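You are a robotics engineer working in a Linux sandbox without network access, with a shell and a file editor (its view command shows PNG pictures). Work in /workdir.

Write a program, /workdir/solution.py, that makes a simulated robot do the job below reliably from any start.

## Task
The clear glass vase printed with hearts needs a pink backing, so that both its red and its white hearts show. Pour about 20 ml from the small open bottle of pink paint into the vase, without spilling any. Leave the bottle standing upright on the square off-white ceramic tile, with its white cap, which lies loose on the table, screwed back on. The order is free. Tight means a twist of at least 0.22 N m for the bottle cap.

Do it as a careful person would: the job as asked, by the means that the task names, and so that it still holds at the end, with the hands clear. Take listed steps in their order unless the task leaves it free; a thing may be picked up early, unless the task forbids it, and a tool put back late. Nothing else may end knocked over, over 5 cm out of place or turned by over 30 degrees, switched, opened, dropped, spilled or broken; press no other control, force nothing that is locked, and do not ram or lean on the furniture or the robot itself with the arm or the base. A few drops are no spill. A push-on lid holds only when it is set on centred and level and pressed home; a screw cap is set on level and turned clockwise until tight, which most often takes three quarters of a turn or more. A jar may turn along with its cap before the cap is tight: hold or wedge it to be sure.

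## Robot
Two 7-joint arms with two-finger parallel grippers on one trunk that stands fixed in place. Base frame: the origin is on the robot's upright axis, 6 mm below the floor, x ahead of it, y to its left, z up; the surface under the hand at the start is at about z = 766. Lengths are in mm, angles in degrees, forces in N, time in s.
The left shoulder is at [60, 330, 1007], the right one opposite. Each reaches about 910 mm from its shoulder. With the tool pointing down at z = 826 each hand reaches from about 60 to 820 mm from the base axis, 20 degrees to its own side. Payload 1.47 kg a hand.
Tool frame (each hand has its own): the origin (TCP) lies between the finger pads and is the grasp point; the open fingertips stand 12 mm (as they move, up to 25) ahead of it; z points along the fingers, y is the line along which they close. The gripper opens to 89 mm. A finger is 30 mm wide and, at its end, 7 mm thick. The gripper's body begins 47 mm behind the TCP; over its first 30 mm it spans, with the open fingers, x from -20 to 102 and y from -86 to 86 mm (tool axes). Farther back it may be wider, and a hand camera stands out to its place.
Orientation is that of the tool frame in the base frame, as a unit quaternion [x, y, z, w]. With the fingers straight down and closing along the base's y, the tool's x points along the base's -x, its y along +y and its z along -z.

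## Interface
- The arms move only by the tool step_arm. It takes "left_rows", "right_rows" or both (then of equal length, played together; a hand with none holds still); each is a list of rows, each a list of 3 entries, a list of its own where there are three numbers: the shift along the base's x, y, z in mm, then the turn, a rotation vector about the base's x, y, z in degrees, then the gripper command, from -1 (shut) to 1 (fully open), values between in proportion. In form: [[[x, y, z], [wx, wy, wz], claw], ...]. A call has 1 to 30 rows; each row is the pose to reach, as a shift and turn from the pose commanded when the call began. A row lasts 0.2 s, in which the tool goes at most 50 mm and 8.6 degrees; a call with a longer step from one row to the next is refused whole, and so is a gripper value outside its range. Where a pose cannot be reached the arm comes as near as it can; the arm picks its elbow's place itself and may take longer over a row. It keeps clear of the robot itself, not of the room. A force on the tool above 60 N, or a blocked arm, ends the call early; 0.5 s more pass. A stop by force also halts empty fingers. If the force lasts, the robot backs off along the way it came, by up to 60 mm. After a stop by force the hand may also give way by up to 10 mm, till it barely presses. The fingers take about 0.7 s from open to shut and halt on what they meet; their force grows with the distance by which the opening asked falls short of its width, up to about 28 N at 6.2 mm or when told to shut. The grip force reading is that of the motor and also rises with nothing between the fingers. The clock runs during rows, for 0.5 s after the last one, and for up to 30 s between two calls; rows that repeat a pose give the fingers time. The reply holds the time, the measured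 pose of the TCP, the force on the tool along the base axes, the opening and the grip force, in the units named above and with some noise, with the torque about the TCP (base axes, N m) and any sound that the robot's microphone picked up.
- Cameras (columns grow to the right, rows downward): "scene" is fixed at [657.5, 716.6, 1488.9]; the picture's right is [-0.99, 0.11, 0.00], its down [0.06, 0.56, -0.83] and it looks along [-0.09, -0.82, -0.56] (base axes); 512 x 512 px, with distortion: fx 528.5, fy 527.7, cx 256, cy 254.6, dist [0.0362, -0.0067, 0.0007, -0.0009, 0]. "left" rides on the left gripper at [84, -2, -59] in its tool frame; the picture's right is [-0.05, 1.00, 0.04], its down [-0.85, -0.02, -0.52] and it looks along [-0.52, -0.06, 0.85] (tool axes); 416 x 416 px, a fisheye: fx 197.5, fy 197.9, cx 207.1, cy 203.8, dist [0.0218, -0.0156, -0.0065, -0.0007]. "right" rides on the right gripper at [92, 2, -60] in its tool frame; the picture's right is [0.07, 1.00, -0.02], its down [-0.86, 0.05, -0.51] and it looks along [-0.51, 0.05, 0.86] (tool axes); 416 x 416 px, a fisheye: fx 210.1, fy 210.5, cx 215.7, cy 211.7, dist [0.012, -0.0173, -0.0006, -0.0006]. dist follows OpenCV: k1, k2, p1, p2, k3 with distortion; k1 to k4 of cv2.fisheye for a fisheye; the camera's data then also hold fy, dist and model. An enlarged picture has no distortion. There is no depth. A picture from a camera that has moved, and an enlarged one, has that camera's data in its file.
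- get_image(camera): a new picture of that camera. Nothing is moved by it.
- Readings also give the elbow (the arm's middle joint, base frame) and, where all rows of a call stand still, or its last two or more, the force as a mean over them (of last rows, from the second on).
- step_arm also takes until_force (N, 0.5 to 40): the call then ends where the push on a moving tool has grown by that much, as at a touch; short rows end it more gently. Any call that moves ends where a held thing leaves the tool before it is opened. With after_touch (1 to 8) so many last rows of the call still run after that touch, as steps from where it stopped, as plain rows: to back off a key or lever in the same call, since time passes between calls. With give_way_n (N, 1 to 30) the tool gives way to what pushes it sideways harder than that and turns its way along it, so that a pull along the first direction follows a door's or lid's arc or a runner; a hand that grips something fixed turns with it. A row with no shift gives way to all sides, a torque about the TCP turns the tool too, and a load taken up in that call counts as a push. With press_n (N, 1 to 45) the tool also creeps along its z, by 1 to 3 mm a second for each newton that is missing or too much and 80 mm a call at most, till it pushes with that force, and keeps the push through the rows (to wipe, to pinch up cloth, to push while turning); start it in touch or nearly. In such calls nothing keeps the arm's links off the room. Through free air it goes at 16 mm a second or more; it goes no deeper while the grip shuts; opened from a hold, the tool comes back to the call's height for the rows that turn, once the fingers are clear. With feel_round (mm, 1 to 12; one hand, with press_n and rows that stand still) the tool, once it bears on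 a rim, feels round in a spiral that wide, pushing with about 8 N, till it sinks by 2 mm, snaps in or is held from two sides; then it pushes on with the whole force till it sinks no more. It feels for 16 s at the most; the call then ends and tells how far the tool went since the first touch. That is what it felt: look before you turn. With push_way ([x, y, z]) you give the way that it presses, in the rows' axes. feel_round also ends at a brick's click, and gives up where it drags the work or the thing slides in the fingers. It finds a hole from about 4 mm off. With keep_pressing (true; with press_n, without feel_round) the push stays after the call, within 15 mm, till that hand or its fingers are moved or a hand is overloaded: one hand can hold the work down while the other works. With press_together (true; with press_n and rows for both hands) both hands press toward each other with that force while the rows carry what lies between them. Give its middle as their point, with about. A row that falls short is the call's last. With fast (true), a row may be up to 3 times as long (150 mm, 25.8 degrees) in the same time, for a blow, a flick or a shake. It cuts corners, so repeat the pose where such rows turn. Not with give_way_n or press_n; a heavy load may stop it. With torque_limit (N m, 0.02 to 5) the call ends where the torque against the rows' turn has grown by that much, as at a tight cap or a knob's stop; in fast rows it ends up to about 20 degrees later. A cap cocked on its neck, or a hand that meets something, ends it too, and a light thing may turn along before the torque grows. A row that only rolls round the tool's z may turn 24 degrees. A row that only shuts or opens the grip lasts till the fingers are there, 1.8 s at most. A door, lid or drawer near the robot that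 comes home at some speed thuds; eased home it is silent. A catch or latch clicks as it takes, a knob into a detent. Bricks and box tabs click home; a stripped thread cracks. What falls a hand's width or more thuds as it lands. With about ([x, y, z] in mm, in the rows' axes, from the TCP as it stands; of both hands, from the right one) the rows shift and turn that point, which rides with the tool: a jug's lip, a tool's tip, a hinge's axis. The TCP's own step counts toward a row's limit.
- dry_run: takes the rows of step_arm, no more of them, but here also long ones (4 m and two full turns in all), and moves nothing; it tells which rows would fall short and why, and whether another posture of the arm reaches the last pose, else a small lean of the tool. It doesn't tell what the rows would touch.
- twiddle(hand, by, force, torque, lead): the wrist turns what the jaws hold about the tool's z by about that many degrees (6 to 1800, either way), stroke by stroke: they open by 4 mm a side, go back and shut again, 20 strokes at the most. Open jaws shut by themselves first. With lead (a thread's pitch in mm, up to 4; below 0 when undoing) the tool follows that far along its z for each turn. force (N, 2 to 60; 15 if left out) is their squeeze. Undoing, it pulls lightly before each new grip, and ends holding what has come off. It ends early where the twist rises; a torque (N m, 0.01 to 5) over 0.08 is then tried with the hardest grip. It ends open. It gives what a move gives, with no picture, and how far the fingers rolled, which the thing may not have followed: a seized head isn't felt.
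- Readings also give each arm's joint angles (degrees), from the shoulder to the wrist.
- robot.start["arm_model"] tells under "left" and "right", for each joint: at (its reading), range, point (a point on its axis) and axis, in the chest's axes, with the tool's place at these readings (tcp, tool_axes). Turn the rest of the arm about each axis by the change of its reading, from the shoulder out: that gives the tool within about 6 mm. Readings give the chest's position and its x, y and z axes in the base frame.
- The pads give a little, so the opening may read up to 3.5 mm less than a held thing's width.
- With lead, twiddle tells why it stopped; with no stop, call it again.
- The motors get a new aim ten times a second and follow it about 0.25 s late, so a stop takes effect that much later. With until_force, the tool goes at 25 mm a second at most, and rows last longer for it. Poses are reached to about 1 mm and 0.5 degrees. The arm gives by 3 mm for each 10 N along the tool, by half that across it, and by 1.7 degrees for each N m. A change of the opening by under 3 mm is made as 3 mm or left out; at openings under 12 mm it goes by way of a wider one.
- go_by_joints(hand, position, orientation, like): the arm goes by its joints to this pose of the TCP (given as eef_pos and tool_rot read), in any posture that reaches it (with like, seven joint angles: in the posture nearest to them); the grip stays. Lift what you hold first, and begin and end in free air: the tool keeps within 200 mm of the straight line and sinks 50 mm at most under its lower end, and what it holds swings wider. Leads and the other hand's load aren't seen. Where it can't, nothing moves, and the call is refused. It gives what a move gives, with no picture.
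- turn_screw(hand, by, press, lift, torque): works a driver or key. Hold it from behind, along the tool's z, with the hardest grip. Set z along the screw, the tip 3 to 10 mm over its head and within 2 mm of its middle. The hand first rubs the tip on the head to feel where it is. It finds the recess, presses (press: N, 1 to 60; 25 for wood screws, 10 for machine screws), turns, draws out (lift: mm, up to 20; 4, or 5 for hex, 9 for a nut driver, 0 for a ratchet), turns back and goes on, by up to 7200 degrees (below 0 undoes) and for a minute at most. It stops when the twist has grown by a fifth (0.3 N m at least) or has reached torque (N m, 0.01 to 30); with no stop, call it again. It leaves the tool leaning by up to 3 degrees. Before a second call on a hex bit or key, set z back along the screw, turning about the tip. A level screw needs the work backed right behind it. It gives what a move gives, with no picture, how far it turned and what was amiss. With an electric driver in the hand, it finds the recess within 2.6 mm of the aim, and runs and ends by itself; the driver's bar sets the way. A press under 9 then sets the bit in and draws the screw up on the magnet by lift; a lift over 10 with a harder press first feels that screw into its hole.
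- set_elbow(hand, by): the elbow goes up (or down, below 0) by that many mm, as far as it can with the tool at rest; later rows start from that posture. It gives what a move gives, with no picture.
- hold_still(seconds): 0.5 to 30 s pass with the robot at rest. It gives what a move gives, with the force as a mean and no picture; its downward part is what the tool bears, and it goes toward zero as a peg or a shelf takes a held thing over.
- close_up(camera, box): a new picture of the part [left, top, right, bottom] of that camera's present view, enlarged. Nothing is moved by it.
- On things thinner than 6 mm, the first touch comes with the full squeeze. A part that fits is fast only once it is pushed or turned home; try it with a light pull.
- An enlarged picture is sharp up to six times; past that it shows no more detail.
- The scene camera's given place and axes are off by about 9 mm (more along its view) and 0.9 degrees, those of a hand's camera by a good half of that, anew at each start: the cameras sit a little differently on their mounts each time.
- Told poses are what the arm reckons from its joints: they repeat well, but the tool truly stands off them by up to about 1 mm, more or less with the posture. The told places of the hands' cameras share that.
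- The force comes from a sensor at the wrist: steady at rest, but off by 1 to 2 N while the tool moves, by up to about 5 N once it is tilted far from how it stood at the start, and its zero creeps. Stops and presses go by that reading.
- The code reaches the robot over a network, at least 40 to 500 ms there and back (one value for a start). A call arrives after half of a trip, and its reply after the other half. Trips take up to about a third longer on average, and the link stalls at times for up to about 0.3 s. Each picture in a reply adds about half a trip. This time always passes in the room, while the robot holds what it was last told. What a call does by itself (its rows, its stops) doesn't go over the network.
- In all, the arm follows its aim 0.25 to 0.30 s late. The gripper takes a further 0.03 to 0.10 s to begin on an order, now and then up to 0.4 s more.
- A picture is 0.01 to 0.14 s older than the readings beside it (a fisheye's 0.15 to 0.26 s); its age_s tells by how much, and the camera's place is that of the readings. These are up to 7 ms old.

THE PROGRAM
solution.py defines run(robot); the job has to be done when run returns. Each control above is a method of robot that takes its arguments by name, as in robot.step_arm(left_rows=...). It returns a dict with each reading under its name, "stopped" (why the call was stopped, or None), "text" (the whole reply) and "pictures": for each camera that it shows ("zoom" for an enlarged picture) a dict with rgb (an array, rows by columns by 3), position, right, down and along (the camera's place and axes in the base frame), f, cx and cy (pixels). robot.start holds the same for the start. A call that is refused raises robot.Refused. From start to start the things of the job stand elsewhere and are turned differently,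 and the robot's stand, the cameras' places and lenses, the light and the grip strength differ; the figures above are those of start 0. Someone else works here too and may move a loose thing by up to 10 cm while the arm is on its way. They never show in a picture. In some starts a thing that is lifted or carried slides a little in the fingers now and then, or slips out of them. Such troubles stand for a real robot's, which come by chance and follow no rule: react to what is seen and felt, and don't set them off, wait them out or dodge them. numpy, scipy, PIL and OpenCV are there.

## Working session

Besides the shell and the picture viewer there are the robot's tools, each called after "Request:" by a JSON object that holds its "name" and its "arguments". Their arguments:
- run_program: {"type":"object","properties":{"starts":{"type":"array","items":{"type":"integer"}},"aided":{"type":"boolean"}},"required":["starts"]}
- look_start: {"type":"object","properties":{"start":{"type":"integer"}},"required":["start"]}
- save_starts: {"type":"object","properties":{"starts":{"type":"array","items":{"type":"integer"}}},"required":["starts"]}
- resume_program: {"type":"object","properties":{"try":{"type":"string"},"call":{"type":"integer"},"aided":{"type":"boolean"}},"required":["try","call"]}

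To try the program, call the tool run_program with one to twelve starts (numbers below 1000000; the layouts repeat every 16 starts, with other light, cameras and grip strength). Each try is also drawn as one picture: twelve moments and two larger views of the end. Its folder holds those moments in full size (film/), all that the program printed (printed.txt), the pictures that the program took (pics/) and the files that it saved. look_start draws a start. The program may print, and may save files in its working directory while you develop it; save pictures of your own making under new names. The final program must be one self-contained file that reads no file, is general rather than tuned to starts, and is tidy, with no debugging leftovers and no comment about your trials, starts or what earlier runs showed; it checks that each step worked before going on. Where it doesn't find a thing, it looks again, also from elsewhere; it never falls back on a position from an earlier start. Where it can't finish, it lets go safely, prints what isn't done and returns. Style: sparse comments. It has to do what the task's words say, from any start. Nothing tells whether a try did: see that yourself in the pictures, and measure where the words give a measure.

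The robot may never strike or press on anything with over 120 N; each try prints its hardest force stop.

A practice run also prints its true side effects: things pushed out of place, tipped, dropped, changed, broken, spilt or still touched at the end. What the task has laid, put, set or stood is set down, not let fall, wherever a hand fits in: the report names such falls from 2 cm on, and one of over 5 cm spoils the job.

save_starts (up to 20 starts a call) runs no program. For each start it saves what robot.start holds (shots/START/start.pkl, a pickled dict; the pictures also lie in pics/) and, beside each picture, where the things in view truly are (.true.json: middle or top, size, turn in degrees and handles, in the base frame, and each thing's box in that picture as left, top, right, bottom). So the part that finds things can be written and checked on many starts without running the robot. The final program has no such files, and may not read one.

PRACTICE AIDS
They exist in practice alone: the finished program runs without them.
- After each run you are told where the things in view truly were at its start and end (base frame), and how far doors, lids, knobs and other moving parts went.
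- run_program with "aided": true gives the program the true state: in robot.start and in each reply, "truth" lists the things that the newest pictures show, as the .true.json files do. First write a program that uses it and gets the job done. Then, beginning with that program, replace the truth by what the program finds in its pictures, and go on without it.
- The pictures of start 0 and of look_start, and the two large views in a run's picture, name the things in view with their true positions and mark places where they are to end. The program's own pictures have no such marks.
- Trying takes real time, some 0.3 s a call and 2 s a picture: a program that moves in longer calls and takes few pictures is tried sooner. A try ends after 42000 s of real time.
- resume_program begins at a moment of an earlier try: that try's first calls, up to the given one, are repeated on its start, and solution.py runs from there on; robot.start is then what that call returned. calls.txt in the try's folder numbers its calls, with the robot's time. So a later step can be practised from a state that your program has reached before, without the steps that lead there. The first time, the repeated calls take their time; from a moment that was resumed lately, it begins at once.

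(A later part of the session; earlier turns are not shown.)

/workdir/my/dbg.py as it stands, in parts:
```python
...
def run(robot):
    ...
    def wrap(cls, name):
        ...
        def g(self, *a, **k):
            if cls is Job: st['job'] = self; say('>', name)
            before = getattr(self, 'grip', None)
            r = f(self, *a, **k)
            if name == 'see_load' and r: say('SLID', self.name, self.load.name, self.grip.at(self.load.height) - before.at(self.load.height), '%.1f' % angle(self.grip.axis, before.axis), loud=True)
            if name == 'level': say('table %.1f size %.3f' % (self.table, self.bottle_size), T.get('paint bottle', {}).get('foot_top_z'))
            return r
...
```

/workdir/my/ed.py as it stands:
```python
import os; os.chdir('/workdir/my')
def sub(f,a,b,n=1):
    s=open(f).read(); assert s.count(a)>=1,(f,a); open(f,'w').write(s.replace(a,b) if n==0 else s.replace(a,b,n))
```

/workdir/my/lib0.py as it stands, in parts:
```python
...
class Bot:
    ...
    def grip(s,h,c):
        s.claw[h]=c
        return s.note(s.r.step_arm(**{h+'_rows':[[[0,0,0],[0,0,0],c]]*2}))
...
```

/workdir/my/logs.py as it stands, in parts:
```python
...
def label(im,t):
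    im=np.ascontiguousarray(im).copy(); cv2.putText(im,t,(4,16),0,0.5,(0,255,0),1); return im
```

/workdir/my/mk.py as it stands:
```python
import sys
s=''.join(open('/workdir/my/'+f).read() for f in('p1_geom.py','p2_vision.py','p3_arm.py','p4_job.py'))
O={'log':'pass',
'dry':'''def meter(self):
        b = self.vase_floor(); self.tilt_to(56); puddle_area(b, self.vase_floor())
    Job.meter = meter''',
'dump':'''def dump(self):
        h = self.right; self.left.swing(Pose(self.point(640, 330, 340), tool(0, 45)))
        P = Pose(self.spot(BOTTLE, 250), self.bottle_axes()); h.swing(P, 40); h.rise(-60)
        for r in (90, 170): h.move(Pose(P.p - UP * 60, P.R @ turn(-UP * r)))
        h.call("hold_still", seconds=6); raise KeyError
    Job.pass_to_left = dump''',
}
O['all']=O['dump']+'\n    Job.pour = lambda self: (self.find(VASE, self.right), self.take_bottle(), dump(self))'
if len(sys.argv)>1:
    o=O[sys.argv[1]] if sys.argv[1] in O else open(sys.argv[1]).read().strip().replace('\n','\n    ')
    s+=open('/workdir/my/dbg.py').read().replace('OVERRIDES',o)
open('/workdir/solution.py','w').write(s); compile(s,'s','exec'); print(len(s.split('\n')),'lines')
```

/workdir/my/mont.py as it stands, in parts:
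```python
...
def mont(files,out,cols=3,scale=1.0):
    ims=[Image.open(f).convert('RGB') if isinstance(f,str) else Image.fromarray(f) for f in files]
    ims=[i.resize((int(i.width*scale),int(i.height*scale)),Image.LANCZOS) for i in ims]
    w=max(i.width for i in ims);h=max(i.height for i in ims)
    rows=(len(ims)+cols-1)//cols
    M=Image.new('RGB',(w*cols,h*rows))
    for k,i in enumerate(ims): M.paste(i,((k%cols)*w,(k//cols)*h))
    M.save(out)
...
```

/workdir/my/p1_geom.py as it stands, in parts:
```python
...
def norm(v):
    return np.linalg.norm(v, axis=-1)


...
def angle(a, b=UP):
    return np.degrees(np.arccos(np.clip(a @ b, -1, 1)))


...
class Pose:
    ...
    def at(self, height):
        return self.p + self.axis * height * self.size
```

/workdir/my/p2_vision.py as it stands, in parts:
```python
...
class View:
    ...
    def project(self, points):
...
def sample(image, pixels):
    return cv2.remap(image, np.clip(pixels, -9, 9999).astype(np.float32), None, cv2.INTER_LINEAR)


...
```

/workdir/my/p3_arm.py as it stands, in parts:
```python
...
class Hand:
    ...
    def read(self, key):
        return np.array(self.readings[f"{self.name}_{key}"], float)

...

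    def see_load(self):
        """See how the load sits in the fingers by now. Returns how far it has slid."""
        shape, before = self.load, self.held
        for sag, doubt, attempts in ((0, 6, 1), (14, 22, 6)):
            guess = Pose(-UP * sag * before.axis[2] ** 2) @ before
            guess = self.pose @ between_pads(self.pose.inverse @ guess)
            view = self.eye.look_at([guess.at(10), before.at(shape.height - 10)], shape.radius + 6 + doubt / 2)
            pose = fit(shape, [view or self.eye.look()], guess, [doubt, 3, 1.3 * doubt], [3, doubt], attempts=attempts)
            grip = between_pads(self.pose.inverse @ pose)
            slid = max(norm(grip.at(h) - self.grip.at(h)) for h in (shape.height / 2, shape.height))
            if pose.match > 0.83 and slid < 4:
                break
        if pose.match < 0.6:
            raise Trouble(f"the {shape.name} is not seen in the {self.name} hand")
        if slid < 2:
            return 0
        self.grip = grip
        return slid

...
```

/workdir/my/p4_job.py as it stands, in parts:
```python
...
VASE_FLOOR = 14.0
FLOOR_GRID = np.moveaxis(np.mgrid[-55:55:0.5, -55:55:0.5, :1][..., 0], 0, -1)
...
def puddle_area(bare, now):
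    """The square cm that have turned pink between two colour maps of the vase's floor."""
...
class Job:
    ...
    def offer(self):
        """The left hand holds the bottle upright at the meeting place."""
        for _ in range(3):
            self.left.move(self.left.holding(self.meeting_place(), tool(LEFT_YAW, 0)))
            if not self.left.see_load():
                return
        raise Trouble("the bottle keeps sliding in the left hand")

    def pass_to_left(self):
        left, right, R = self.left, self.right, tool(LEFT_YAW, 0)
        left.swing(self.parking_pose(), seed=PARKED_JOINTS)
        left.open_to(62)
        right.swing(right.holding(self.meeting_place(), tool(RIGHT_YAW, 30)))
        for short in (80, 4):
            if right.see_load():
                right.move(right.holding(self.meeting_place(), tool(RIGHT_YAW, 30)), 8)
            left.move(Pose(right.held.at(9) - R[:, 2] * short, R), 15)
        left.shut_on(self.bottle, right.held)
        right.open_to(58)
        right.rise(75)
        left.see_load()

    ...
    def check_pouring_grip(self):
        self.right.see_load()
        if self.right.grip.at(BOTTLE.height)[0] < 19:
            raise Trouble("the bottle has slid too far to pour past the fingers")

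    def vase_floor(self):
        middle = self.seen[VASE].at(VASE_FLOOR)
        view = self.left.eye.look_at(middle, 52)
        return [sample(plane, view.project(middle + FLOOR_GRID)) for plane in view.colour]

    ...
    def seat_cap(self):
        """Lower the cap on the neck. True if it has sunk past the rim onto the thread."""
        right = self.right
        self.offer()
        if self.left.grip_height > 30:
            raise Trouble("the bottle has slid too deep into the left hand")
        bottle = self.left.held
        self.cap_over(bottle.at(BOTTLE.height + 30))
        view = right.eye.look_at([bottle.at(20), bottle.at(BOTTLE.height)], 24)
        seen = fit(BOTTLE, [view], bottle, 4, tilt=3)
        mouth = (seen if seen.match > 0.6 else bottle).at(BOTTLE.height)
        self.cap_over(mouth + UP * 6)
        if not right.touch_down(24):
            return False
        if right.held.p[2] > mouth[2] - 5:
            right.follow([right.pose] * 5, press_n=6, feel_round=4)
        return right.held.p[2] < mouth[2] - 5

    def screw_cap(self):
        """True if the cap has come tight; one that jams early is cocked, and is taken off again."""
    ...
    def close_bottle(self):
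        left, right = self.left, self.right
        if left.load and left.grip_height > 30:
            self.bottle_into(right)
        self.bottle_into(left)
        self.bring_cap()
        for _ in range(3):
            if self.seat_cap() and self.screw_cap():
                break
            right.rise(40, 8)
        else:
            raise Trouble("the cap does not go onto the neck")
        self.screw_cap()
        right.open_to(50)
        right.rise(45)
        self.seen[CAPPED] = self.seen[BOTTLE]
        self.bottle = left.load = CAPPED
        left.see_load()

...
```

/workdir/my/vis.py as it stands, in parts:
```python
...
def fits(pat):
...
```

Request:
{"name": "run_program", "arguments": {"starts": [108,107,102], "aided": true}}

```text
start 108: the program ran to its end; ended at 371 s after 212 calls; force stops 0; side effects: none; picture: runs/016_start108/film.png
truly, at the start (base frame, mm): paint bottle middle [537.0, 11.0, 797.0], turned -72.0 degrees; heart print vase middle [894.0, 32.0, 828.0], turned 10.0 degrees; ceramic tile middle [688.0, -26.0, 758.0], turned -126.0 degrees; bottle cap middle [472.0, -157.0, 767.0], turned -67.0 degrees; string art plaque middle [604.0, -384.0, 917.0], turned 167.0 degrees
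truly, at the end (base frame, mm): paint bottle middle [691.0, -31.0, 803.0], turned -103.0 degrees; heart print vase middle [894.0, 32.0, 828.0], turned 10.0 degrees; ceramic tile middle [688.0, -26.0, 758.0], turned -126.0 degrees; bottle cap middle [691.0, -31.0, 847.0], turned -162.0 degrees; teaspoon middle [670.0, 251.0, 762.0], turned 0.0 degrees; gem bowl middle [766.0, 158.0, 794.0], turned -144.0 degrees; white paper sheet middle [690.0, 391.0, 755.0], its own corners [[548.0, 496.0, 755.0], [553.0, 280.0, 755.0], [832.0, 286.0, 755.0], [827.0, 502.0, 755.0]], 100% lying open; LED tea light middle [933.0, 116.0, 773.0], turned -81.0 degrees; butterfly box flap middle [634.0, -344.0, 811.0], turned to -0.0 degrees (shut 0.0, open 95.0); paint brush middle [684.0, -318.0, 759.0], turned -5.0 degrees; string art plaque middle [604.0, -384.0, 917.0], turned 167.0 degrees; LED tea light middle [908.0, 197.0, 773.0], turned -51.0 degrees; white paper strip middle [398.0, 515.0, 755.0], its own corners [[350.0, 658.0, 755.0], [322.0, 385.0, 755.0], [447.0, 372.0, 755.0], [475.0, 646.0, 755.0]], 100% lying open; jar lid middle [1020.0, 170.0, 822.0], turned -62.0 degrees; butterfly box lid middle [626.0, -418.0, 841.0], turned to -0.0 degrees (shut 0.0, open 115.0); love sign middle [1037.0, -125.0, 761.0], turned -87.0 degrees
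truly, parts that move: butterfly box flap turns from 0 (shut) to 95 (open) degrees: -0 at the start, -0 to -0 on the way, -0 at the end; butterfly box lid turns from 0 (shut) to 115 (open) degrees: -0 at the start, -0 to -0 on the way, -0 at the end; easel strut turns from 0 (shut) to 45 (open) degrees: 45.2 at the start, 45.2 to 45.2 on the way, 45.2 at the end; bead case lid turns from 0 (shut) to 130 (open) degrees: -0 at the start, -0 to -0 on the way, -0 at the end
104 125.6 puddle 6.0 kept 28.0 tilt 82.8 []
109 132.5 puddle 16.4 kept 24.0 tilt 85.6 [31.1]
111 132.5 SLID right paint bottle [-1.3  0.   0. ] 3.2
114 139.6 puddle 25.6 kept 20.0 tilt 87.7 [31.1 32.5]
119 146.5 puddle 32.3 kept 16.0 tilt 89.9 [31.1 32.5 33.3]
124 153.9 puddle 39.2 kept 12.4 tilt 93.3 [31.1 32.5 33.3 32.8]
134 173.6 SLID right paint bottle [-1.2  0.  -8.5] 5.0
142 187.8 SLID left paint bottle [-0.2  0.   3.1] 0.0
169 231.1 FEEL [0.3, 2.0, -7.4]
170 274.0 twiddle {'fingers rolled': 451.0} [576.4, -55.9, 1051.4]
171 286.2 twiddle {'fingers rolled': 2.0} [576.8, -56.7, 1051.0]
172 311.7 twiddle {'fingers rolled': -362.0} [576.2, -54.7, 1055.8]
177 315.8 SLID left capped bottle [ 3.  0. -4.] 0.8
Done.
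real 1173 clock 370.1 calls 212

start 107: the program ran to its end; ended at 336 s after 177 calls; force stops 0; side effects: none; picture: runs/016_start107/film.png
truly, at the start (base frame, mm): paint bottle middle [678.0, -253.0, 807.0], turned 60.0 degrees; heart print vase middle [728.0, 27.0, 838.0], turned 60.0 degrees; ceramic tile middle [695.0, -119.0, 768.0], turned -87.0 degrees; string art plaque middle [632.0, -403.0, 921.0], turned -179.0 degrees; butterfly box lid middle [661.0, -429.0, 851.0], turned to -0.0 degrees (shut 0.0, open 115.0)
truly, at the end (base frame, mm): paint bottle middle [695.0, -117.0, 813.0], turned 74.0 degrees; heart print vase middle [728.0, 27.0, 838.0], turned 60.0 degrees; ceramic tile middle [695.0, -119.0, 768.0], turned -87.0 degrees; bottle cap middle [695.0, -117.0, 857.0], turned -149.0 degrees; teaspoon middle [654.0, 238.0, 772.0], turned 24.0 degrees; gem bowl middle [774.0, 159.0, 804.0], turned -122.0 degrees; paint brush middle [707.0, -304.0, 769.0], turned 9.0 degrees; butterfly box flap middle [651.0, -356.0, 821.0], turned to -0.0 degrees (shut 0.0, open 95.0); string art plaque middle [632.0, -403.0, 921.0], turned -179.0 degrees; butterfly box lid middle [661.0, -429.0, 851.0], turned to -0.0 degrees (shut 0.0, open 115.0); round bead case middle [824.0, -457.0, 905.0], turned -90.0 degrees; white paper sheet middle [681.0, 401.0, 765.0], its own corners [[535.0, 501.0, 765.0], [547.0, 285.0, 765.0], [826.0, 300.0, 765.0], [814.0, 516.0, 765.0]], 100% lying open; nozzle cap middle [1002.0, -299.0, 875.0], turned -126.0 degrees; butterfly box middle [661.0, -428.0, 807.0], turned -172.0 degrees; LED tea light middle [907.0, 124.0, 783.0], turned -80.0 degrees; LED tea light middle [895.0, 204.0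, 783.0], turned -83.0 degrees
truly, parts that move: butterfly box lid turns from 0 (shut) to 115 (open) degrees: -0 at the start, -0 to -0 on the way, -0 at the end; butterfly box flap turns from 0 (shut) to 95 (open) degrees: -0 at the start, -0 to -0 on the way, -0 at the end; bead case lid turns from 0 (shut) to 130 (open) degrees: -0 at the start, -0 to -0 on the way, -0 at the end; rose print box flap turns from 0 (shut) to 95 (open) degrees: 0 at the start, 0 to 0 on the way, 0 at the end; rose print box lid turns from 0 (shut) to 115 (open) degrees: -0 at the start, -0 to -0 on the way, -0 at the end
 71  97.2 puddle 11.0 kept 24.0 tilt 85.5 []
 76 103.5 puddle 21.4 kept 20.0 tilt 87.9 [29.7]
 81 110.4 puddle 31.5 kept 16.0 tilt 90.1 [29.7 31.1]
 86 117.1 puddle 38.9 kept 12.0 tilt 94.1 [29.7 31.1 32.4]
 91 123.8 puddle 43.6 kept 11.1 tilt 94.8 [29.7 31.1 32.4]
107 154.5 SLID left paint bottle [-2.1  0.  -0.7] 0.2
134 197.2 FEEL [-1.7, -0.5, -7.4]
135 240.7 twiddle {'fingers rolled': 451.0} [576.0, -58.0, 1064.6]
136 252.4 twiddle {'fingers rolled': 1.0} [576.3, -58.1, 1064.2]
137 278.0 twiddle {'fingers rolled': -361.0} [574.3, -58.4, 1068.0]
142 282.1 SLID left capped bottle [ 2.9  0.  -2.8] 0.1
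154 311.5 POSTURE [30.1, -1.1, -5.3, 131.2, 39.8, 14.1, -50.0] [ 42.3  -1.1 -17.5 131.3  39.6  13.7 -49.8]
Done.
real 1114 clock 334.8 calls 177

start 102: the program ran to its end; ended at 343 s after 165 calls; force stops 0; side effects: none; picture: runs/016_start102/film.png
truly, at the start (base frame, mm): paint bottle middle [665.0, -43.0, 809.0], turned -142.0 degrees; heart print vase middle [812.0, 54.0, 840.0], turned -101.0 degrees; ceramic tile middle [536.0, -11.0, 770.0], turned 176.0 degrees
truly, at the end (base frame, mm): paint bottle middle [538.0, -16.0, 815.0], turned -142.0 degrees; heart print vase middle [812.0, 54.0, 840.0], turned -101.0 degrees; ceramic tile middle [536.0, -11.0, 770.0], turned 176.0 degrees; bottle cap middle [538.0, -16.0, 860.0], turned 156.0 degrees; teaspoon middle [644.0, 288.0, 774.0], turned 0.0 degrees; white paper sheet middle [665.0, 423.0, 768.0], its own corners [[516.0, 517.0, 768.0], [537.0, 302.0, 768.0], [815.0, 329.0, 768.0], [794.0, 544.0, 768.0]], 100% lying open; white paper strip middle [366.0, 525.0, 768.0], its own corners [[307.0, 664.0, 768.0], [300.0, 389.0, 768.0], [425.0, 386.0, 768.0], [432.0, 661.0, 768.0]], 100% lying open; gem bowl middle [798.0, 221.0, 807.0], turned -71.0 degrees; sponge middle [611.0, 616.0, 784.0]; string art plaque middle [655.0, -358.0, 930.0], turned 158.0 degrees; butterfly box flap middle [691.0, -323.0, 823.0], turned to -0.0 degrees (shut 0.0, open 95.0); paint brush middle [715.0, -289.0, 771.0], turned -6.0 degrees; paint dish middle [898.0, 334.0, 781.0], turned -94.0 degrees; flat back gem middle [812.0, 600.0, 774.0], turned 165.0 degrees; butterfly box lid middle [672.0, -395.0, 853.0], turned to -0.0 degrees (shut 0.0, open 115.0); flat back gem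 middle [837.0, 593.0, 774.0], turned -20.0 degrees
truly, parts that move: butterfly box flap turns from 0 (shut) to 95 (open) degrees: -0 at the start, -0 to -0 on the way, -0 at the end; easel strut turns from 0 (shut) to 45 (open) degrees: 45.2 at the start, 45.2 to 45.2 on the way, 45.2 at the end; butterfly box lid turns from 0 (shut) to 115 (open) degrees: -0 at the start, -0 to -0 on the way, -0 at the end; bead case lid turns from 0 (shut) to 130 (open) degrees: -0 at the start, -0 to -0 on the way, -0 at the end
 70 106.1 puddle 21.1 kept 24.0 tilt 85.6 []
 75 113.5 puddle 32.4 kept 20.0 tilt 87.6 [35.]
 80 121.1 puddle 39.0 kept 16.0 tilt 90.3 [35.  36.8]
123 200.1 FEEL [0.2, 1.0, -7.4]
124 242.4 twiddle {'fingers rolled': 458.0} [576.6, -59.9, 1064.0]
125 254.4 twiddle {'fingers rolled': 2.0} [576.9, -60.1, 1064.1]
126 280.2 twiddle {'fingers rolled': -362.0} [575.9, -57.9, 1068.2]
131 284.9 SLID left capped bottle [ 1.9  0.  -2.7] 1.6
144 317.1 POSTURE [13.2, 0.9, 20.3, 115.0, -0.3, 39.3, 0.1] [ 33.4   0.8  -0.  115.1  -0.   39.3   0. ]
Done.
real 954 clock 342.1 calls 165
```

```bash
cd /workdir/my && python - <<'E'
from ed import sub
sub('p4_job.py','''onto the neck")
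        self.screw_cap()
''','''onto the neck")
''')
E
cat > capl.sh <<'E'
cd /workdir/runs; for r in $1; do echo $r; grep -B2 -A7 'g seat_cap' $r/log.txt | grep -E 'STOP|fit ' | sed -E 's/(STOP [a-z_]+).*(\[[0-9. ,-]+\]) .*/\1 \2/; s/size [0-9.]+ //' | cut -c10-120; done
E
bash capl.sh '016*'
cat > pudshow.py <<'E'
from vis import *
exec(open('p4_job.py').read().split('# ---------------------------------------------------------------- the job')[0])
ims=[]
for e in fits(sys.argv[1]):
    if e['kind']=='puddle' and e['kept']<=float(sys.argv[2]):
        v=e['v']; im=sample(v.rgb,v.project(e['pose'].at(VASE_FLOOR)+FLOOR_GRID))
        ims.append(label(im,'%s %.0f %.1f'%(e['run'][9:],e['kept'],puddle_area(e['bare'],e['now']))))
mont(ims,'a.png',int(sys.argv[3]),float(sys.argv[4]))
E
python pudshow.py '016*' 32 6 0.85
```

```text
016_start102
 fit paint bottle g see_load [575.4 -59.5 966.7] tilt 1.1 match 0.95 err [0.  0.  0.1] 0
 fit cap g see_load [ 575.3  -60.7 1088.3] tilt 0.6 match 0.93 err [-0.8 -0.7  0.2] 0
 fit paint bottle g seat_cap [573.2 -61.6 967.6] tilt 1.3 match 0.82 err [-0.9 -1.4  0.9] 0
 fit cap g see_load [ 575.2  -60.7 1079.2] tilt 0.5 match 0.93 err [-0.9 -0.7  0.1] 0
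 STOP step_arm [575.5, -61.4, 1078.0]
 STOP step_arm [575.9, -60.3, 1068.1]
 STOP twiddle [576.6, -59.9, 1064.0]
016_start107
 fit paint bottle g see_load [574.7 -59.6 966.6] tilt 0.4 match 0.96 err [-1.1  0.2  0. ] 0
 fit cap g see_load [ 573.9  -59.6 1086.2] tilt 1.3 match 0.92 err [-0.4 -0.7  0.1] 0
 fit paint bottle g seat_cap [577.3 -58.5 969.7] tilt 0.6 match 0.78 err [1.  1.2 3.1] 0
 fit cap g see_load [ 574.8  -60.2 1078.2] tilt 1.0 match 0.94 err [-0.4 -0.3  0.2] 0
 STOP step_arm [577.1, -58.4, 1078.8]
 STOP step_arm [575.8, -58.9, 1069.2]
 STOP twiddle [576.0, -58.0, 1064.6]
016_start108
 fit paint bottle g see_load [575.  -60.8 956. ] tilt 0.2 match 0.95 err [0.2 0.2 0.2] 0
 fit cap g see_load [ 574.9  -60.3 1076.7] tilt 1.3 match 0.90 err [-0.3  0.6  0.7] 0
 fit paint bottle g seat_cap [574.6 -60.4 957. ] tilt 0.8 match 0.73 err [0.1 0.7 1.2] 0
 fit cap g see_load [ 575.2  -60.4 1067.5] tilt 1.5 match 0.89 err [-0.1  0.6  0.4] 1
 STOP step_arm [576.1, -60.2, 1066.3]
 STOP step_arm [575.6, -58.5, 1056.3]
 STOP twiddle [576.4, -55.9, 1051.4]
```

View /workdir/my/a.png

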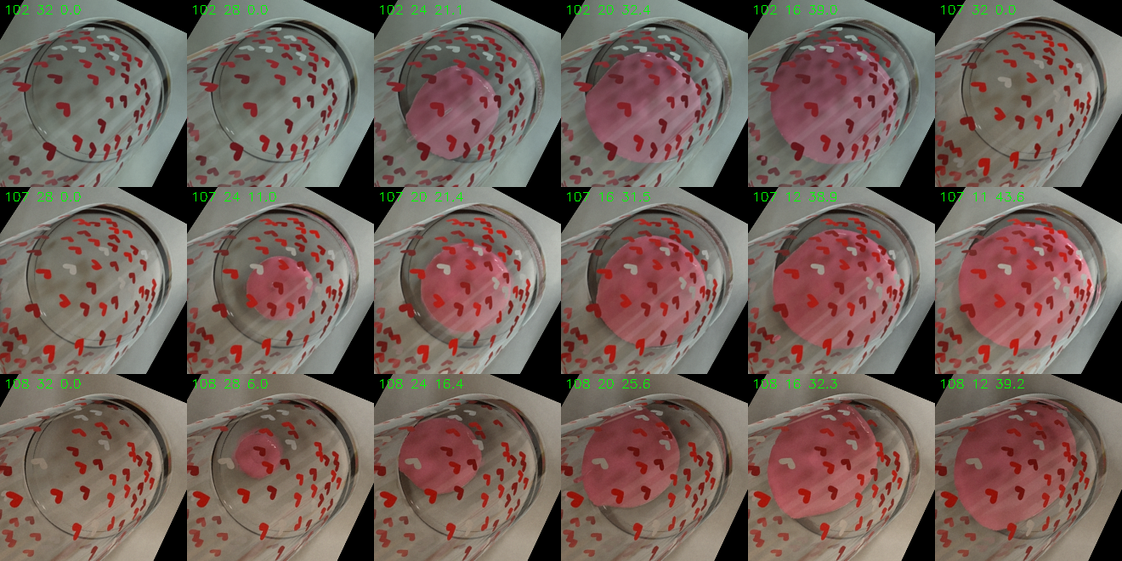

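```bash
cd /workdir/my && python - <<'E'
from ed import sub
sub('p3_arm.py','def see_load(self):','def see_load(self, least=2.0):')
sub('p3_arm.py','''        if slid < 2:
            return 0
        self.grip = grip
        return slid''','''        if slid > least:
            self.grip = grip
        return slid''')
f='p4_job.py'
sub(f,'if not self.left.see_load():','if self.left.see_load(0) < 3:')
sub(f,'            if right.see_load():\n','            if right.see_load() > 2:\n')
sub(f,'''        right.see_load()
        if norm(right.grip.at(12)''','''        right.see_load(1)
        if norm(right.grip.at(12)''')
sub(f,'bottle, 4, tilt=3)','bottle, [3, 3, 1], tilt=1.5)')
sub(f,'feel_round=4','feel_round=5')
sub(f,'''        self.right.see_load()
        if self.right.grip.at''','''        self.right.see_load(3)
        if self.right.grip.at''')
sub('dbg.py',"if name == 'see_load' and r:","if name == 'see_load' and r > 2 and self.grip is not before:")
sub('dbg.py',"angle(self.grip.axis, before.axis), loud=True)","angle(self.grip.axis, before.axis), loud=r > 5.5)")
sub('mk.py',"        h = self.right; self.left.swing","        if self.bare_floor: puddle_area(self.bare_floor, self.vase_floor())\n        h = self.right; self.left.swing")
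E
sed -n '/> pour/,/puddle 6.0/p' ../runs/016_start108/log.txt | cut -c1-140 | grep -v '> ' | awk 'NR>8' | head -60; python mk.py all
```

```text
 62  62.6 fit paint bottle confirm measure [534.6  12.3 762. ] tilt 0.0 size 0.973 match 0.96 err [-2.4  1.3  5.4] 0
 62  62.6 table 752.8 size 1.000 [755.0, 838.0]
 65  70.0 fit paint bottle confirm measure [534.7  12.8 752.8] tilt 0.0 size 1.010 match 0.93 err [-2.3  1.8 -2.2] 0
 65  70.0 table 755.4 size 0.995 [755.0, 838.0]
 68  75.8 fit paint bottle confirm measure [533.9  12.4 755.4] tilt 0.0 size 1.002 match 0.92 err [-3.1  1.4 -0.1] 0
 68  75.8 table 756.2 size 0.993 [755.0, 838.0]
 71  81.6 fit paint bottle g see_load [534.3  12.1 816.8] tilt 0.3 size 0.993 match 0.92 err [-2.9  2.   1.1] 0
 73  85.0 fit paint bottle g see_load [534.1  12.4 956.7] tilt 0.9 size 0.993 match 0.92 err [-2.5  1.2  0.9] 1
 76  89.9 fit vase looks measure [893.9  30.2 756.2] tilt 0.0 size 1.007 match 0.88 err [-0.1 -1.8  1.7] 0
 77  89.9 fit vase confirm measure [894.6  31.1 756.2] tilt 0.0 size 1.009 match 0.92 err [ 0.6 -0.9  1.9] 0
 78  89.9 fit paint bottle g see_load [901.3  32.1 958.5] tilt 16.6 size 0.993 match 0.89 err [-1.3  0.7  0. ] 16
 80  94.4 fit paint bottle g see_load [907.7   3.7 947.8] tilt 25.7 size 0.993 match 0.92 err [-1.6  1.3 -0.1] 26
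 82  97.3 fit paint bottle g see_load [919.8 -23.7 935.6] tilt 50.0 size 0.993 match 0.90 err [-2.3  1.7  0.1] 50
 83  97.3 fit vase confirm measure [894.4  31.2 756.2] tilt 0.0 size 1.007 match 0.92 err [ 0.4 -0.8  1.7] 0
 87 104.1 puddle 0.0 kept 44.0 tilt 71.0 []
 88 104.1 fit paint bottle g see_load [928.9 -36.8 950.5] tilt 70.7 size 0.993 match 0.91 err [-2.5  2.4 -0.9] 71
 91 109.2 puddle 0.0 kept 40.0 tilt 74.9 []
 92 109.2 fit paint bottle g see_load [930.2 -36.3 952.8] tilt 74.6 size 0.993 match 0.87 err [-2.   2.4 -0.2] 75
 95 114.0 puddle 0.0 kept 36.0 tilt 78.3 []
 96 114.0 fit paint bottle g see_load [932.5 -36.3 954.2] tilt 77.7 size 0.993 match 0.84 err [-1.8  3.2 -1. ] 78
 99 118.9 puddle 0.0 kept 32.0 tilt 80.8 []
100 118.9 fit paint bottle g see_load [933.  -37.3 955.7] tilt 80.3 size 0.993 match 0.81 err [-1.6  2.3 -1.4] 81
101 118.9 fit paint bottle g see_load [933.  -37.5 955.5] tilt 80.2 size 0.993 match 0.82 err [-1.6  2.2 -1.5] 81
104 125.6 puddle 6.0 kept 28.0 tilt 82.8 []
1048 lines
```

Request:
{"name": "run_program", "arguments": {"starts": [102,107,108,96,97,98], "aided": true}}

```text
start 102: the program ran to its end; ended at 80 s after 42 calls; force stops 0; side effects: paint pink tipped; spilled 35 ml or g; spilled 35 ml, and the words allow no drop; paint pink is still touched; something was spilt; picture: runs/017_start102/film.png
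truly, at the start (base frame, mm): paint bottle middle [665.0, -43.0, 809.0], turned -142.0 degrees; heart print vase middle [812.0, 54.0, 840.0], turned -101.0 degrees; ceramic tile middle [536.0, -11.0, 770.0], turned 176.0 degrees
truly, at the end (base frame, mm): paint bottle middle [676.0, -42.0, 961.0], turned 155.0 degrees; heart print vase middle [812.0, 54.0, 840.0], turned -101.0 degrees; ceramic tile middle [536.0, -11.0, 770.0], turned 176.0 degrees; bottle cap middle [500.0, -146.0, 779.0], turned -109.0 degrees; butterfly box flap middle [691.0, -323.0, 823.0], turned to -0.0 degrees (shut 0.0, open 95.0); paint brush middle [715.0, -289.0, 771.0], turned -6.0 degrees; string art plaque middle [655.0, -358.0, 930.0], turned 158.0 degrees; gem bowl middle [798.0, 221.0, 807.0], turned -71.0 degrees; teaspoon middle [644.0, 288.0, 774.0], turned 0.0 degrees; white paper sheet middle [665.0, 423.0, 768.0], its own corners [[516.0, 517.0, 768.0], [537.0, 302.0, 768.0], [815.0, 329.0, 768.0], [794.0, 544.0, 768.0]], 100% lying open; LED tea light middle [900.0, 157.0, 785.0], turned -86.0 degrees; butterfly box lid middle [672.0, -395.0, 853.0], turned to -0.0 degrees (shut 0.0, open 115.0); butterfly box middle [672.0, -393.0, 809.0], turned 165.0 degrees; LED tea light middle [920.0, 230.0, 785.0], turned -112.0 degrees; paint dish middle [898.0, 334.0, 781.0], turned -94.0 degrees; round bead case middle [843.0, -428.0, 909.0], turned -87.0 degrees
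truly, parts that move: butterfly box flap turns from 0 (shut) to 95 (open) degrees: -0 at the start, -0 to -0 on the way, -0 at the end; easel strut turns from 0 (shut) to 45 (open) degrees: 45.2 at the start, 45.2 to 45.2 on the way, 45.2 at the end; butterfly box lid turns from 0 (shut) to 115 (open) degrees: -0 at the start, -0 to -0 on the way, -0 at the end; bead case lid turns from 0 (shut) to 130 (open) degrees: -0 at the start, -0 to -0 on the way, -0 at the end
Traceback (most recent call last):
  File "solution.py", line 1044, in run
    try: _run(Spy())
         ~~~~^^^^^^^
  File "solution.py", line 979, in run
    undone = [failure for failure, step in steps.items() if not (ready and job.persist(step))]
                                                                           ~~~~~~~~~~~^^^^^^
  File "solution.py", line 963, in persist
    step()
    ~~~~^^
  File "solution.py", line 1029, in g
    r = f(self, *a, **k)
  File "solution.py", line 1041, in <lambda>
    Job.pour = lambda self: (self.find(VASE, self.right), self.take_bottle(), dump(self))
                                                                              ~~~~^^^^^^
  File "solution.py", line 1039, in dump
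    h.call("hold_still", seconds=6); raise KeyError
                                     ^^^^^^^^^^^^^^
KeyError
real 288 clock 79.5 calls 42

start 107: the program ran to its end; ended at 72 s after 42 calls; force stops 0; side effects: paint pink tipped; spilled 31 ml or g; spilled 31 ml, and the words allow no drop; paint pink is still touched; something was spilt; picture: runs/017_start107/film.png
truly, at the start (base frame, mm): paint bottle middle [678.0, -253.0, 807.0], turned 60.0 degrees; heart print vase middle [728.0, 27.0, 838.0], turned 60.0 degrees; ceramic tile middle [695.0, -119.0, 768.0], turned -87.0 degrees; string art plaque middle [632.0, -403.0, 921.0], turned -179.0 degrees; butterfly box lid middle [661.0, -429.0, 851.0], turned to -0.0 degrees (shut 0.0, open 115.0)
truly, at the end (base frame, mm): paint bottle middle [688.0, -256.0, 959.0], turned -86.0 degrees; heart print vase middle [728.0, 27.0, 838.0], turned 60.0 degrees; ceramic tile middle [695.0, -119.0, 768.0], turned -87.0 degrees; string art plaque middle [632.0, -403.0, 921.0], turned -179.0 degrees; butterfly box flap middle [651.0, -356.0, 821.0], turned to -0.0 degrees (shut 0.0, open 95.0); paint brush middle [707.0, -304.0, 769.0], turned 9.0 degrees; butterfly box lid middle [661.0, -429.0, 851.0], turned to -0.0 degrees (shut 0.0, open 115.0); butterfly box middle [661.0, -428.0, 807.0], turned -172.0 degrees; round bead case middle [824.0, -457.0, 905.0], turned -90.0 degrees; bead case lid middle [824.0, -480.0, 923.0], turned to -0.0 degrees (shut 0.0, open 130.0); bottle cap middle [481.0, -172.0, 777.0], turned -47.0 degrees; rose print box flap middle [964.0, -357.0, 838.0], turned to 0.0 degrees (shut 0.0, open 95.0); wild flower box lid middle [937.0, -454.0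, 945.0], turned -180.0 degrees; wild flower box middle [937.0, -454.0, 916.0], turned -180.0 degrees; nozzle cap middle [1002.0, -299.0, 875.0], turned -126.0 degrees; rose print box lid middle [964.0, -423.0, 867.0], turned to -0.0 degrees (shut 0.0, open 115.0)
truly, parts that move: butterfly box lid turns from 0 (shut) to 115 (open) degrees: -0 at the start, -0 to -0 on the way, -0 at the end; butterfly box flap turns from 0 (shut) to 95 (open) degrees: -0 at the start, -0 to -0 on the way, -0 at the end; bead case lid turns from 0 (shut) to 130 (open) degrees: -0 at the start, -0 to -0 on the way, -0 at the end; rose print box flap turns from 0 (shut) to 95 (open) degrees: 0 at the start, 0 to 0 on the way, 0 at the end; rose print box lid turns from 0 (shut) to 115 (open) degrees: -0 at the start, -0 to -0 on the way, -0 at the end
Traceback (most recent call last):
  File "solution.py", line 1044, in run
    try: _run(Spy())
         ~~~~^^^^^^^
  File "solution.py", line 979, in run
    undone = [failure for failure, step in steps.items() if not (ready and job.persist(step))]
                                                                           ~~~~~~~~~~~^^^^^^
  File "solution.py", line 963, in persist
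    step()
    ~~~~^^
  File "solution.py", line 1029, in g
    r = f(self, *a, **k)
  File "solution.py", line 1041, in <lambda>
    Job.pour = lambda self: (self.find(VASE, self.right), self.take_bottle(), dump(self))
                                                                              ~~~~^^^^^^
  File "solution.py", line 1039, in dump
    h.call("hold_still", seconds=6); raise KeyError
                                     ^^^^^^^^^^^^^^
KeyError
real 242 clock 72.0 calls 42

start 108: the program ran to its end; ended at 151 s after 103 calls; force stops 0; side effects: paint pink tipped; spilled 31 ml or g; spilled 31 ml, and the words allow no drop; paint pink is still touched; something was spilt; picture: runs/017_start108/film.png
truly, at the start (base frame, mm): paint bottle middle [537.0, 11.0, 797.0], turned -72.0 degrees; heart print vase middle [894.0, 32.0, 828.0], turned 10.0 degrees; ceramic tile middle [688.0, -26.0, 758.0], turned -126.0 degrees; bottle cap middle [472.0, -157.0, 767.0], turned -67.0 degrees; string art plaque middle [604.0, -384.0, 917.0], turned 167.0 degrees
truly, at the end (base frame, mm): paint bottle middle [550.0, 17.0, 942.0], turned 117.0 degrees; heart print vase middle [894.0, 32.0, 828.0], turned 10.0 degrees; ceramic tile middle [688.0, -26.0, 758.0], turned -126.0 degrees; bottle cap middle [472.0, -157.0, 767.0], turned -67.0 degrees; gem bowl middle [766.0, 158.0, 794.0], turned -144.0 degrees; teaspoon middle [670.0, 251.0, 762.0], turned 0.0 degrees; white paper sheet middle [690.0, 391.0, 755.0], its own corners [[548.0, 496.0, 755.0], [553.0, 280.0, 755.0], [832.0, 286.0, 755.0], [827.0, 502.0, 755.0]], 100% lying open; butterfly box flap middle [634.0, -344.0, 811.0], turned to -0.0 degrees (shut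 0.0, open 95.0); sponge middle [681.0, 560.0, 771.0]; string art plaque middle [604.0, -384.0, 917.0], turned 167.0 degrees; paint brush middle [684.0, -318.0, 759.0], turned -5.0 degrees; paint dish middle [909.0, 298.0, 769.0], turned -130.0 degrees; large wooden heart middle [892.0, 437.0, 758.0], turned -81.0 degrees; LED tea light middle [908.0, 197.0, 773.0], turned -51.0 degrees; LED tea light middle [933.0, 116.0, 773.0], turned -81.0 degrees; flat back gem middle [820.0, 571.0, 762.0], turned -73.0 degrees
truly, parts that move: butterfly box flap turns from 0 (shut) to 95 (open) degrees: -0 at the start, -0 to -0 on the way, -0 at the end; butterfly box lid turns from 0 (shut) to 115 (open) degrees: -0 at the start, -0 to -0 on the way, -0 at the end; easel strut turns from 0 (shut) to 45 (open) degrees: 45.2 at the start, 45.2 to 45.2 on the way, 45.2 at the end; bead case lid turns from 0 (shut) to 130 (open) degrees: -0 at the start, -0 to -0 on the way, -0 at the end
 74  89.2 SLID right paint bottle [-24.8   0.   14. ] 0.4
Trouble: the paint bottle slid in the fingers.
Traceback (most recent call last):
  File "solution.py", line 1044, in run
    try: _run(Spy())
         ~~~~^^^^^^^
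  File "solution.py", line 979, in run
    undone = [failure for failure, step in steps.items() if not (ready and job.persist(step))]
                                                                           ~~~~~~~~~~~^^^^^^
  File "solution.py", line 963, in persist
    step()
    ~~~~^^
  File "solution.py", line 1029, in g
    r = f(self, *a, **k)
  File "solution.py", line 1041, in <lambda>
    Job.pour = lambda self: (self.find(VASE, self.right), self.take_bottle(), dump(self))
                                                                              ~~~~^^^^^^
  File "solution.py", line 1039, in dump
    h.call("hold_still", seconds=6); raise KeyError
                                     ^^^^^^^^^^^^^^
KeyError
real 367 clock 151.3 calls 103

start 96: the program ran to its end; ended at 73 s after 42 calls; force stops 0; side effects: paint pink tipped; spilled 34 ml or g; spilled 34 ml, and the words allow no drop; paint pink is still touched; something was spilt; picture: runs/017_start96/film.png
truly, at the start (base frame, mm): paint bottle middle [648.0, -239.0, 807.0], turned 173.0 degrees; heart print vase middle [894.0, -250.0, 839.0], turned 59.0 degrees; ceramic tile middle [570.0, 128.0, 769.0], turned 149.0 degrees; string art plaque middle [602.0, -389.0, 922.0], turned 171.0 degrees; bottle cap middle [494.0, -164.0, 778.0], turned -151.0 degrees
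truly, at the end (base frame, mm): paint bottle middle [659.0, -242.0, 959.0], turned -167.0 degrees; heart print vase middle [894.0, -250.0, 839.0], turned 59.0 degrees; ceramic tile middle [570.0, 128.0, 769.0], turned 149.0 degrees; string art plaque middle [602.0, -389.0, 922.0], turned 171.0 degrees; butterfly box flap middle [629.0, -346.0, 822.0], turned to -0.0 degrees (shut 0.0, open 95.0); paint brush middle [694.0, -308.0, 770.0], turned -3.0 degrees; butterfly box lid middle [626.0, -420.0, 851.0], turned to -0.0 degrees (shut 0.0, open 115.0); bottle cap middle [494.0, -164.0, 778.0], turned -151.0 degrees; butterfly box middle [626.0, -418.0, 808.0], turned 178.0 degrees; round bead case middle [814.0, -459.0, 907.0], turned -92.0 degrees; bead case lid middle [813.0, -484.0, 927.0], turned to -0.0 degrees (shut 0.0, open 130.0); teaspoon middle [646.0, 260.0, 773.0], turned -11.0 degrees; white paper sheet middle [696.0, 402.0, 766.0], its own corners [[553.0, 506.0, 766.0], [559.0, 290.0, 766.0], [838.0, 297.0, 766.0], [832.0, 513.0, 766.0]], 100% lying open; rose print box flap middle [957.0, -363.0, 838.0], turned to 0.0 degrees (shut 0.0, open 95.0); wild flower box lid middle [927.0, -460.0, 945.0], turned 178.0 degrees; wild flower box middle [927.0, -460.0, 916.0], turned 178.0 degrees
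truly, parts that move: butterfly box flap turns from 0 (shut) to 95 (open) degrees: -0 at the start, -0 to -0 on the way, -0 at the end; butterfly box lid turns from 0 (shut) to 115 (open) degrees: -0 at the start, -0 to -0 on the way, -0 at the end; bead case lid turns from 0 (shut) to 130 (open) degrees: -0 at the start, -0 to -0 on the way, -0 at the end; rose print box flap turns from 0 (shut) to 95 (open) degrees: 0 at the start, 0 to 0 on the way, 0 at the end; rose print box lid turns from 0 (shut) to 115 (open) degrees: -0 at the start, -0 to -0 on the way, -0 at the end
Traceback (most recent call last):
  File "solution.py", line 1044, in run
    try: _run(Spy())
         ~~~~^^^^^^^
  File "solution.py", line 979, in run
    undone = [failure for failure, step in steps.items() if not (ready and job.persist(step))]
                                                                           ~~~~~~~~~~~^^^^^^
  File "solution.py", line 963, in persist
    step()
    ~~~~^^
  File "solution.py", line 1029, in g
    r = f(self, *a, **k)
  File "solution.py", line 1041, in <lambda>
    Job.pour = lambda self: (self.find(VASE, self.right), self.take_bottle(), dump(self))
                                                                              ~~~~^^^^^^
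  File "solution.py", line 1039, in dump
    h.call("hold_still", seconds=6); raise KeyError
                                     ^^^^^^^^^^^^^^
KeyError
real 272 clock 73.2 calls 42

start 97: the program ran to its end; ended at 116 s after 64 calls; force stops 0; side effects: paint pink tipped; spilled 35 ml or g; spilled 35 ml, and the words allow no drop; paint pink is still touched; something was spilt; picture: runs/017_start97/film.png
truly, at the start (base frame, mm): paint bottle middle [720.0, -83.0, 797.0], turned 165.0 degrees; heart print vase middle [816.0, -154.0, 829.0], turned 35.0 degrees; ceramic tile middle [542.0, -43.0, 759.0], turned 108.0 degrees; bottle cap middle [443.0, -193.0, 768.0], turned -114.0 degrees; string art plaque middle [589.0, -412.0, 919.0], turned 171.0 degrees
truly, at the end (base frame, mm): paint bottle middle [731.0, -82.0, 951.0], turned -118.0 degrees; heart print vase middle [816.0, -154.0, 829.0], turned 35.0 degrees; ceramic tile middle [542.0, -43.0, 759.0], turned 108.0 degrees; gem bowl middle [757.0, 138.0, 795.0], turned -136.0 degrees; LED tea light middle [885.0, 86.0, 773.0], turned -69.0 degrees; paint brush middle [646.0, -337.0, 760.0], turned -11.0 degrees; butterfly box flap middle [616.0, -369.0, 812.0], turned to -0.0 degrees (shut 0.0, open 95.0); white paper sheet middle [658.0, 377.0, 756.0], its own corners [[517.0, 483.0, 756.0], [519.0, 267.0, 756.0], [798.0, 270.0, 756.0], [796.0, 486.0, 756.0]], 100% lying open; bottle cap middle [443.0, -193.0, 768.0], turned -114.0 degrees; teaspoon middle [637.0, 237.0, 763.0], turned 0.0 degrees; nozzle cap middle [941.0, -342.0, 866.0], turned -159.0 degrees; LED tea light middle [878.0, 178.0, 773.0], turned -76.0 degrees; string art plaque middle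 [589.0, -412.0, 919.0], turned 171.0 degrees; glue bottle middle [941.0, -342.0, 807.0], turned -159.0 degrees; jar lid middle [988.0, 153.0, 823.0], turned -152.0 degrees; rose print box flap middle [906.0, -393.0, 829.0], turned to 0.0 degrees (shut 0.0, open 95.0)
truly, parts that move: butterfly box flap turns from 0 (shut) to 95 (open) degrees: -0 at the start, -0 to -0 on the way, -0 at the end; butterfly box lid turns from 0 (shut) to 115 (open) degrees: -0 at the start, -0 to -0 on the way, -0 at the end; rose print box flap turns from 0 (shut) to 95 (open) degrees: 0 at the start, 0 to 0 on the way, 0 at the end
 35  52.2 SLID right paint bottle [-10.7   0.    6.5] 0.2
Trouble: the paint bottle slid in the fingers.
Traceback (most recent call last):
  File "solution.py", line 1044, in run
    try: _run(Spy())
         ~~~~^^^^^^^
  File "solution.py", line 979, in run
    undone = [failure for failure, step in steps.items() if not (ready and job.persist(step))]
                                                                           ~~~~~~~~~~~^^^^^^
  File "solution.py", line 963, in persist
    step()
    ~~~~^^
  File "solution.py", line 1029, in g
    r = f(self, *a, **k)
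  File "solution.py", line 1041, in <lambda>
    Job.pour = lambda self: (self.find(VASE, self.right), self.take_bottle(), dump(self))
                                                                              ~~~~^^^^^^
  File "solution.py", line 1039, in dump
    h.call("hold_still", seconds=6); raise KeyError
                                     ^^^^^^^^^^^^^^
KeyError
real 331 clock 116.4 calls 64

start 98: the program ran to its end; ended at 77 s after 44 calls; force stops 0; side effects: paint pink tipped; spilled 34 ml or g; spilled 34 ml, and the words allow no drop; paint pink is still touched; something was spilt; picture: runs/017_start98/film.png
truly, at the start (base frame, mm): paint bottle middle [522.0, -279.0, 811.0], turned -117.0 degrees; heart print vase middle [909.0, -197.0, 843.0], turned -108.0 degrees; ceramic tile middle [659.0, -108.0, 773.0], turned -27.0 degrees; string art plaque middle [599.0, -427.0, 932.0], turned 168.0 degrees; easel strut middle [591.0, -467.0, 906.0], turned to 45.2 degrees (shut 0.0, open 45.0)
truly, at the end (base frame, mm): paint bottle middle [532.0, -282.0, 960.0], turned 88.0 degrees; heart print vase middle [909.0, -197.0, 843.0], turned -108.0 degrees; ceramic tile middle [659.0, -108.0, 773.0], turned -27.0 degrees; string art plaque middle [599.0, -427.0, 932.0], turned 168.0 degrees; butterfly box flap middle [627.0, -386.0, 826.0], turned to -0.0 degrees (shut 0.0, open 95.0); bottle cap middle [459.0, -197.0, 782.0], turned -148.0 degrees; easel strut middle [591.0, -467.0, 906.0], turned to 45.2 degrees (shut 0.0, open 45.0); butterfly box lid middle [621.0, -460.0, 855.0], turned to -0.0 degrees (shut 0.0, open 115.0); paint brush middle [653.0, -348.0, 774.0], turned -1.0 degrees; butterfly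 box middle [622.0, -458.0, 812.0], turned 175.0 degrees; round bead case middle [769.0, -509.0, 912.0], turned -95.0 degrees; white paper sheet middle [698.0, 358.0, 770.0], its own corners [[561.0, 470.0, 770.0], [555.0, 254.0, 770.0], [834.0, 246.0, 770.0], [840.0, 462.0, 770.0]], 100% lying open; teaspoon middle [652.0, 218.0, 777.0], turned 2.0 degrees; bead case lid middle [767.0, -534.0, 932.0], turned to -0.0 degrees (shut 0.0, open 130.0); gem bowl middle [771.0, 102.0, 809.0], turned -133.0 degrees; sponge middle [588.0, 568.0, 786.0]
truly, parts that move: easel strut turns from 0 (shut) to 45 (open) degrees: 45.2 at the start, 45.2 to 45.2 on the way, 45.2 at the end; butterfly box flap turns from 0 (shut) to 95 (open) degrees: -0 at the start, -0 to -0 on the way, -0 at the end; butterfly box lid turns from 0 (shut) to 115 (open) degrees: -0 at the start, -0 to -0 on the way, -0 at the end; bead case lid turns from 0 (shut) to 130 (open) degrees: -0 at the start, -0 to -0 on the way, -0 at the end
Traceback (most recent call last):
  File "solution.py", line 1044, in run
    try: _run(Spy())
         ~~~~^^^^^^^
  File "solution.py", line 979, in run
    undone = [failure for failure, step in steps.items() if not (ready and job.persist(step))]
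                                                                           ~~~~~~~~~~~^^^^^^
  File "solution.py", line 963, in persist
    step()
    ~~~~^^
  File "solution.py", line 1029, in g
    r = f(self, *a, **k)
  File "solution.py", line 1041, in <lambda>
    Job.pour = lambda self: (self.find(VASE, self.right), self.take_bottle(), dump(self))
                                                                              ~~~~^^^^^^
  File "solution.py", line 1039, in dump
    h.call("hold_still", seconds=6); raise KeyError
                                     ^^^^^^^^^^^^^^
KeyError
real 277 clock 77.0 calls 44
```

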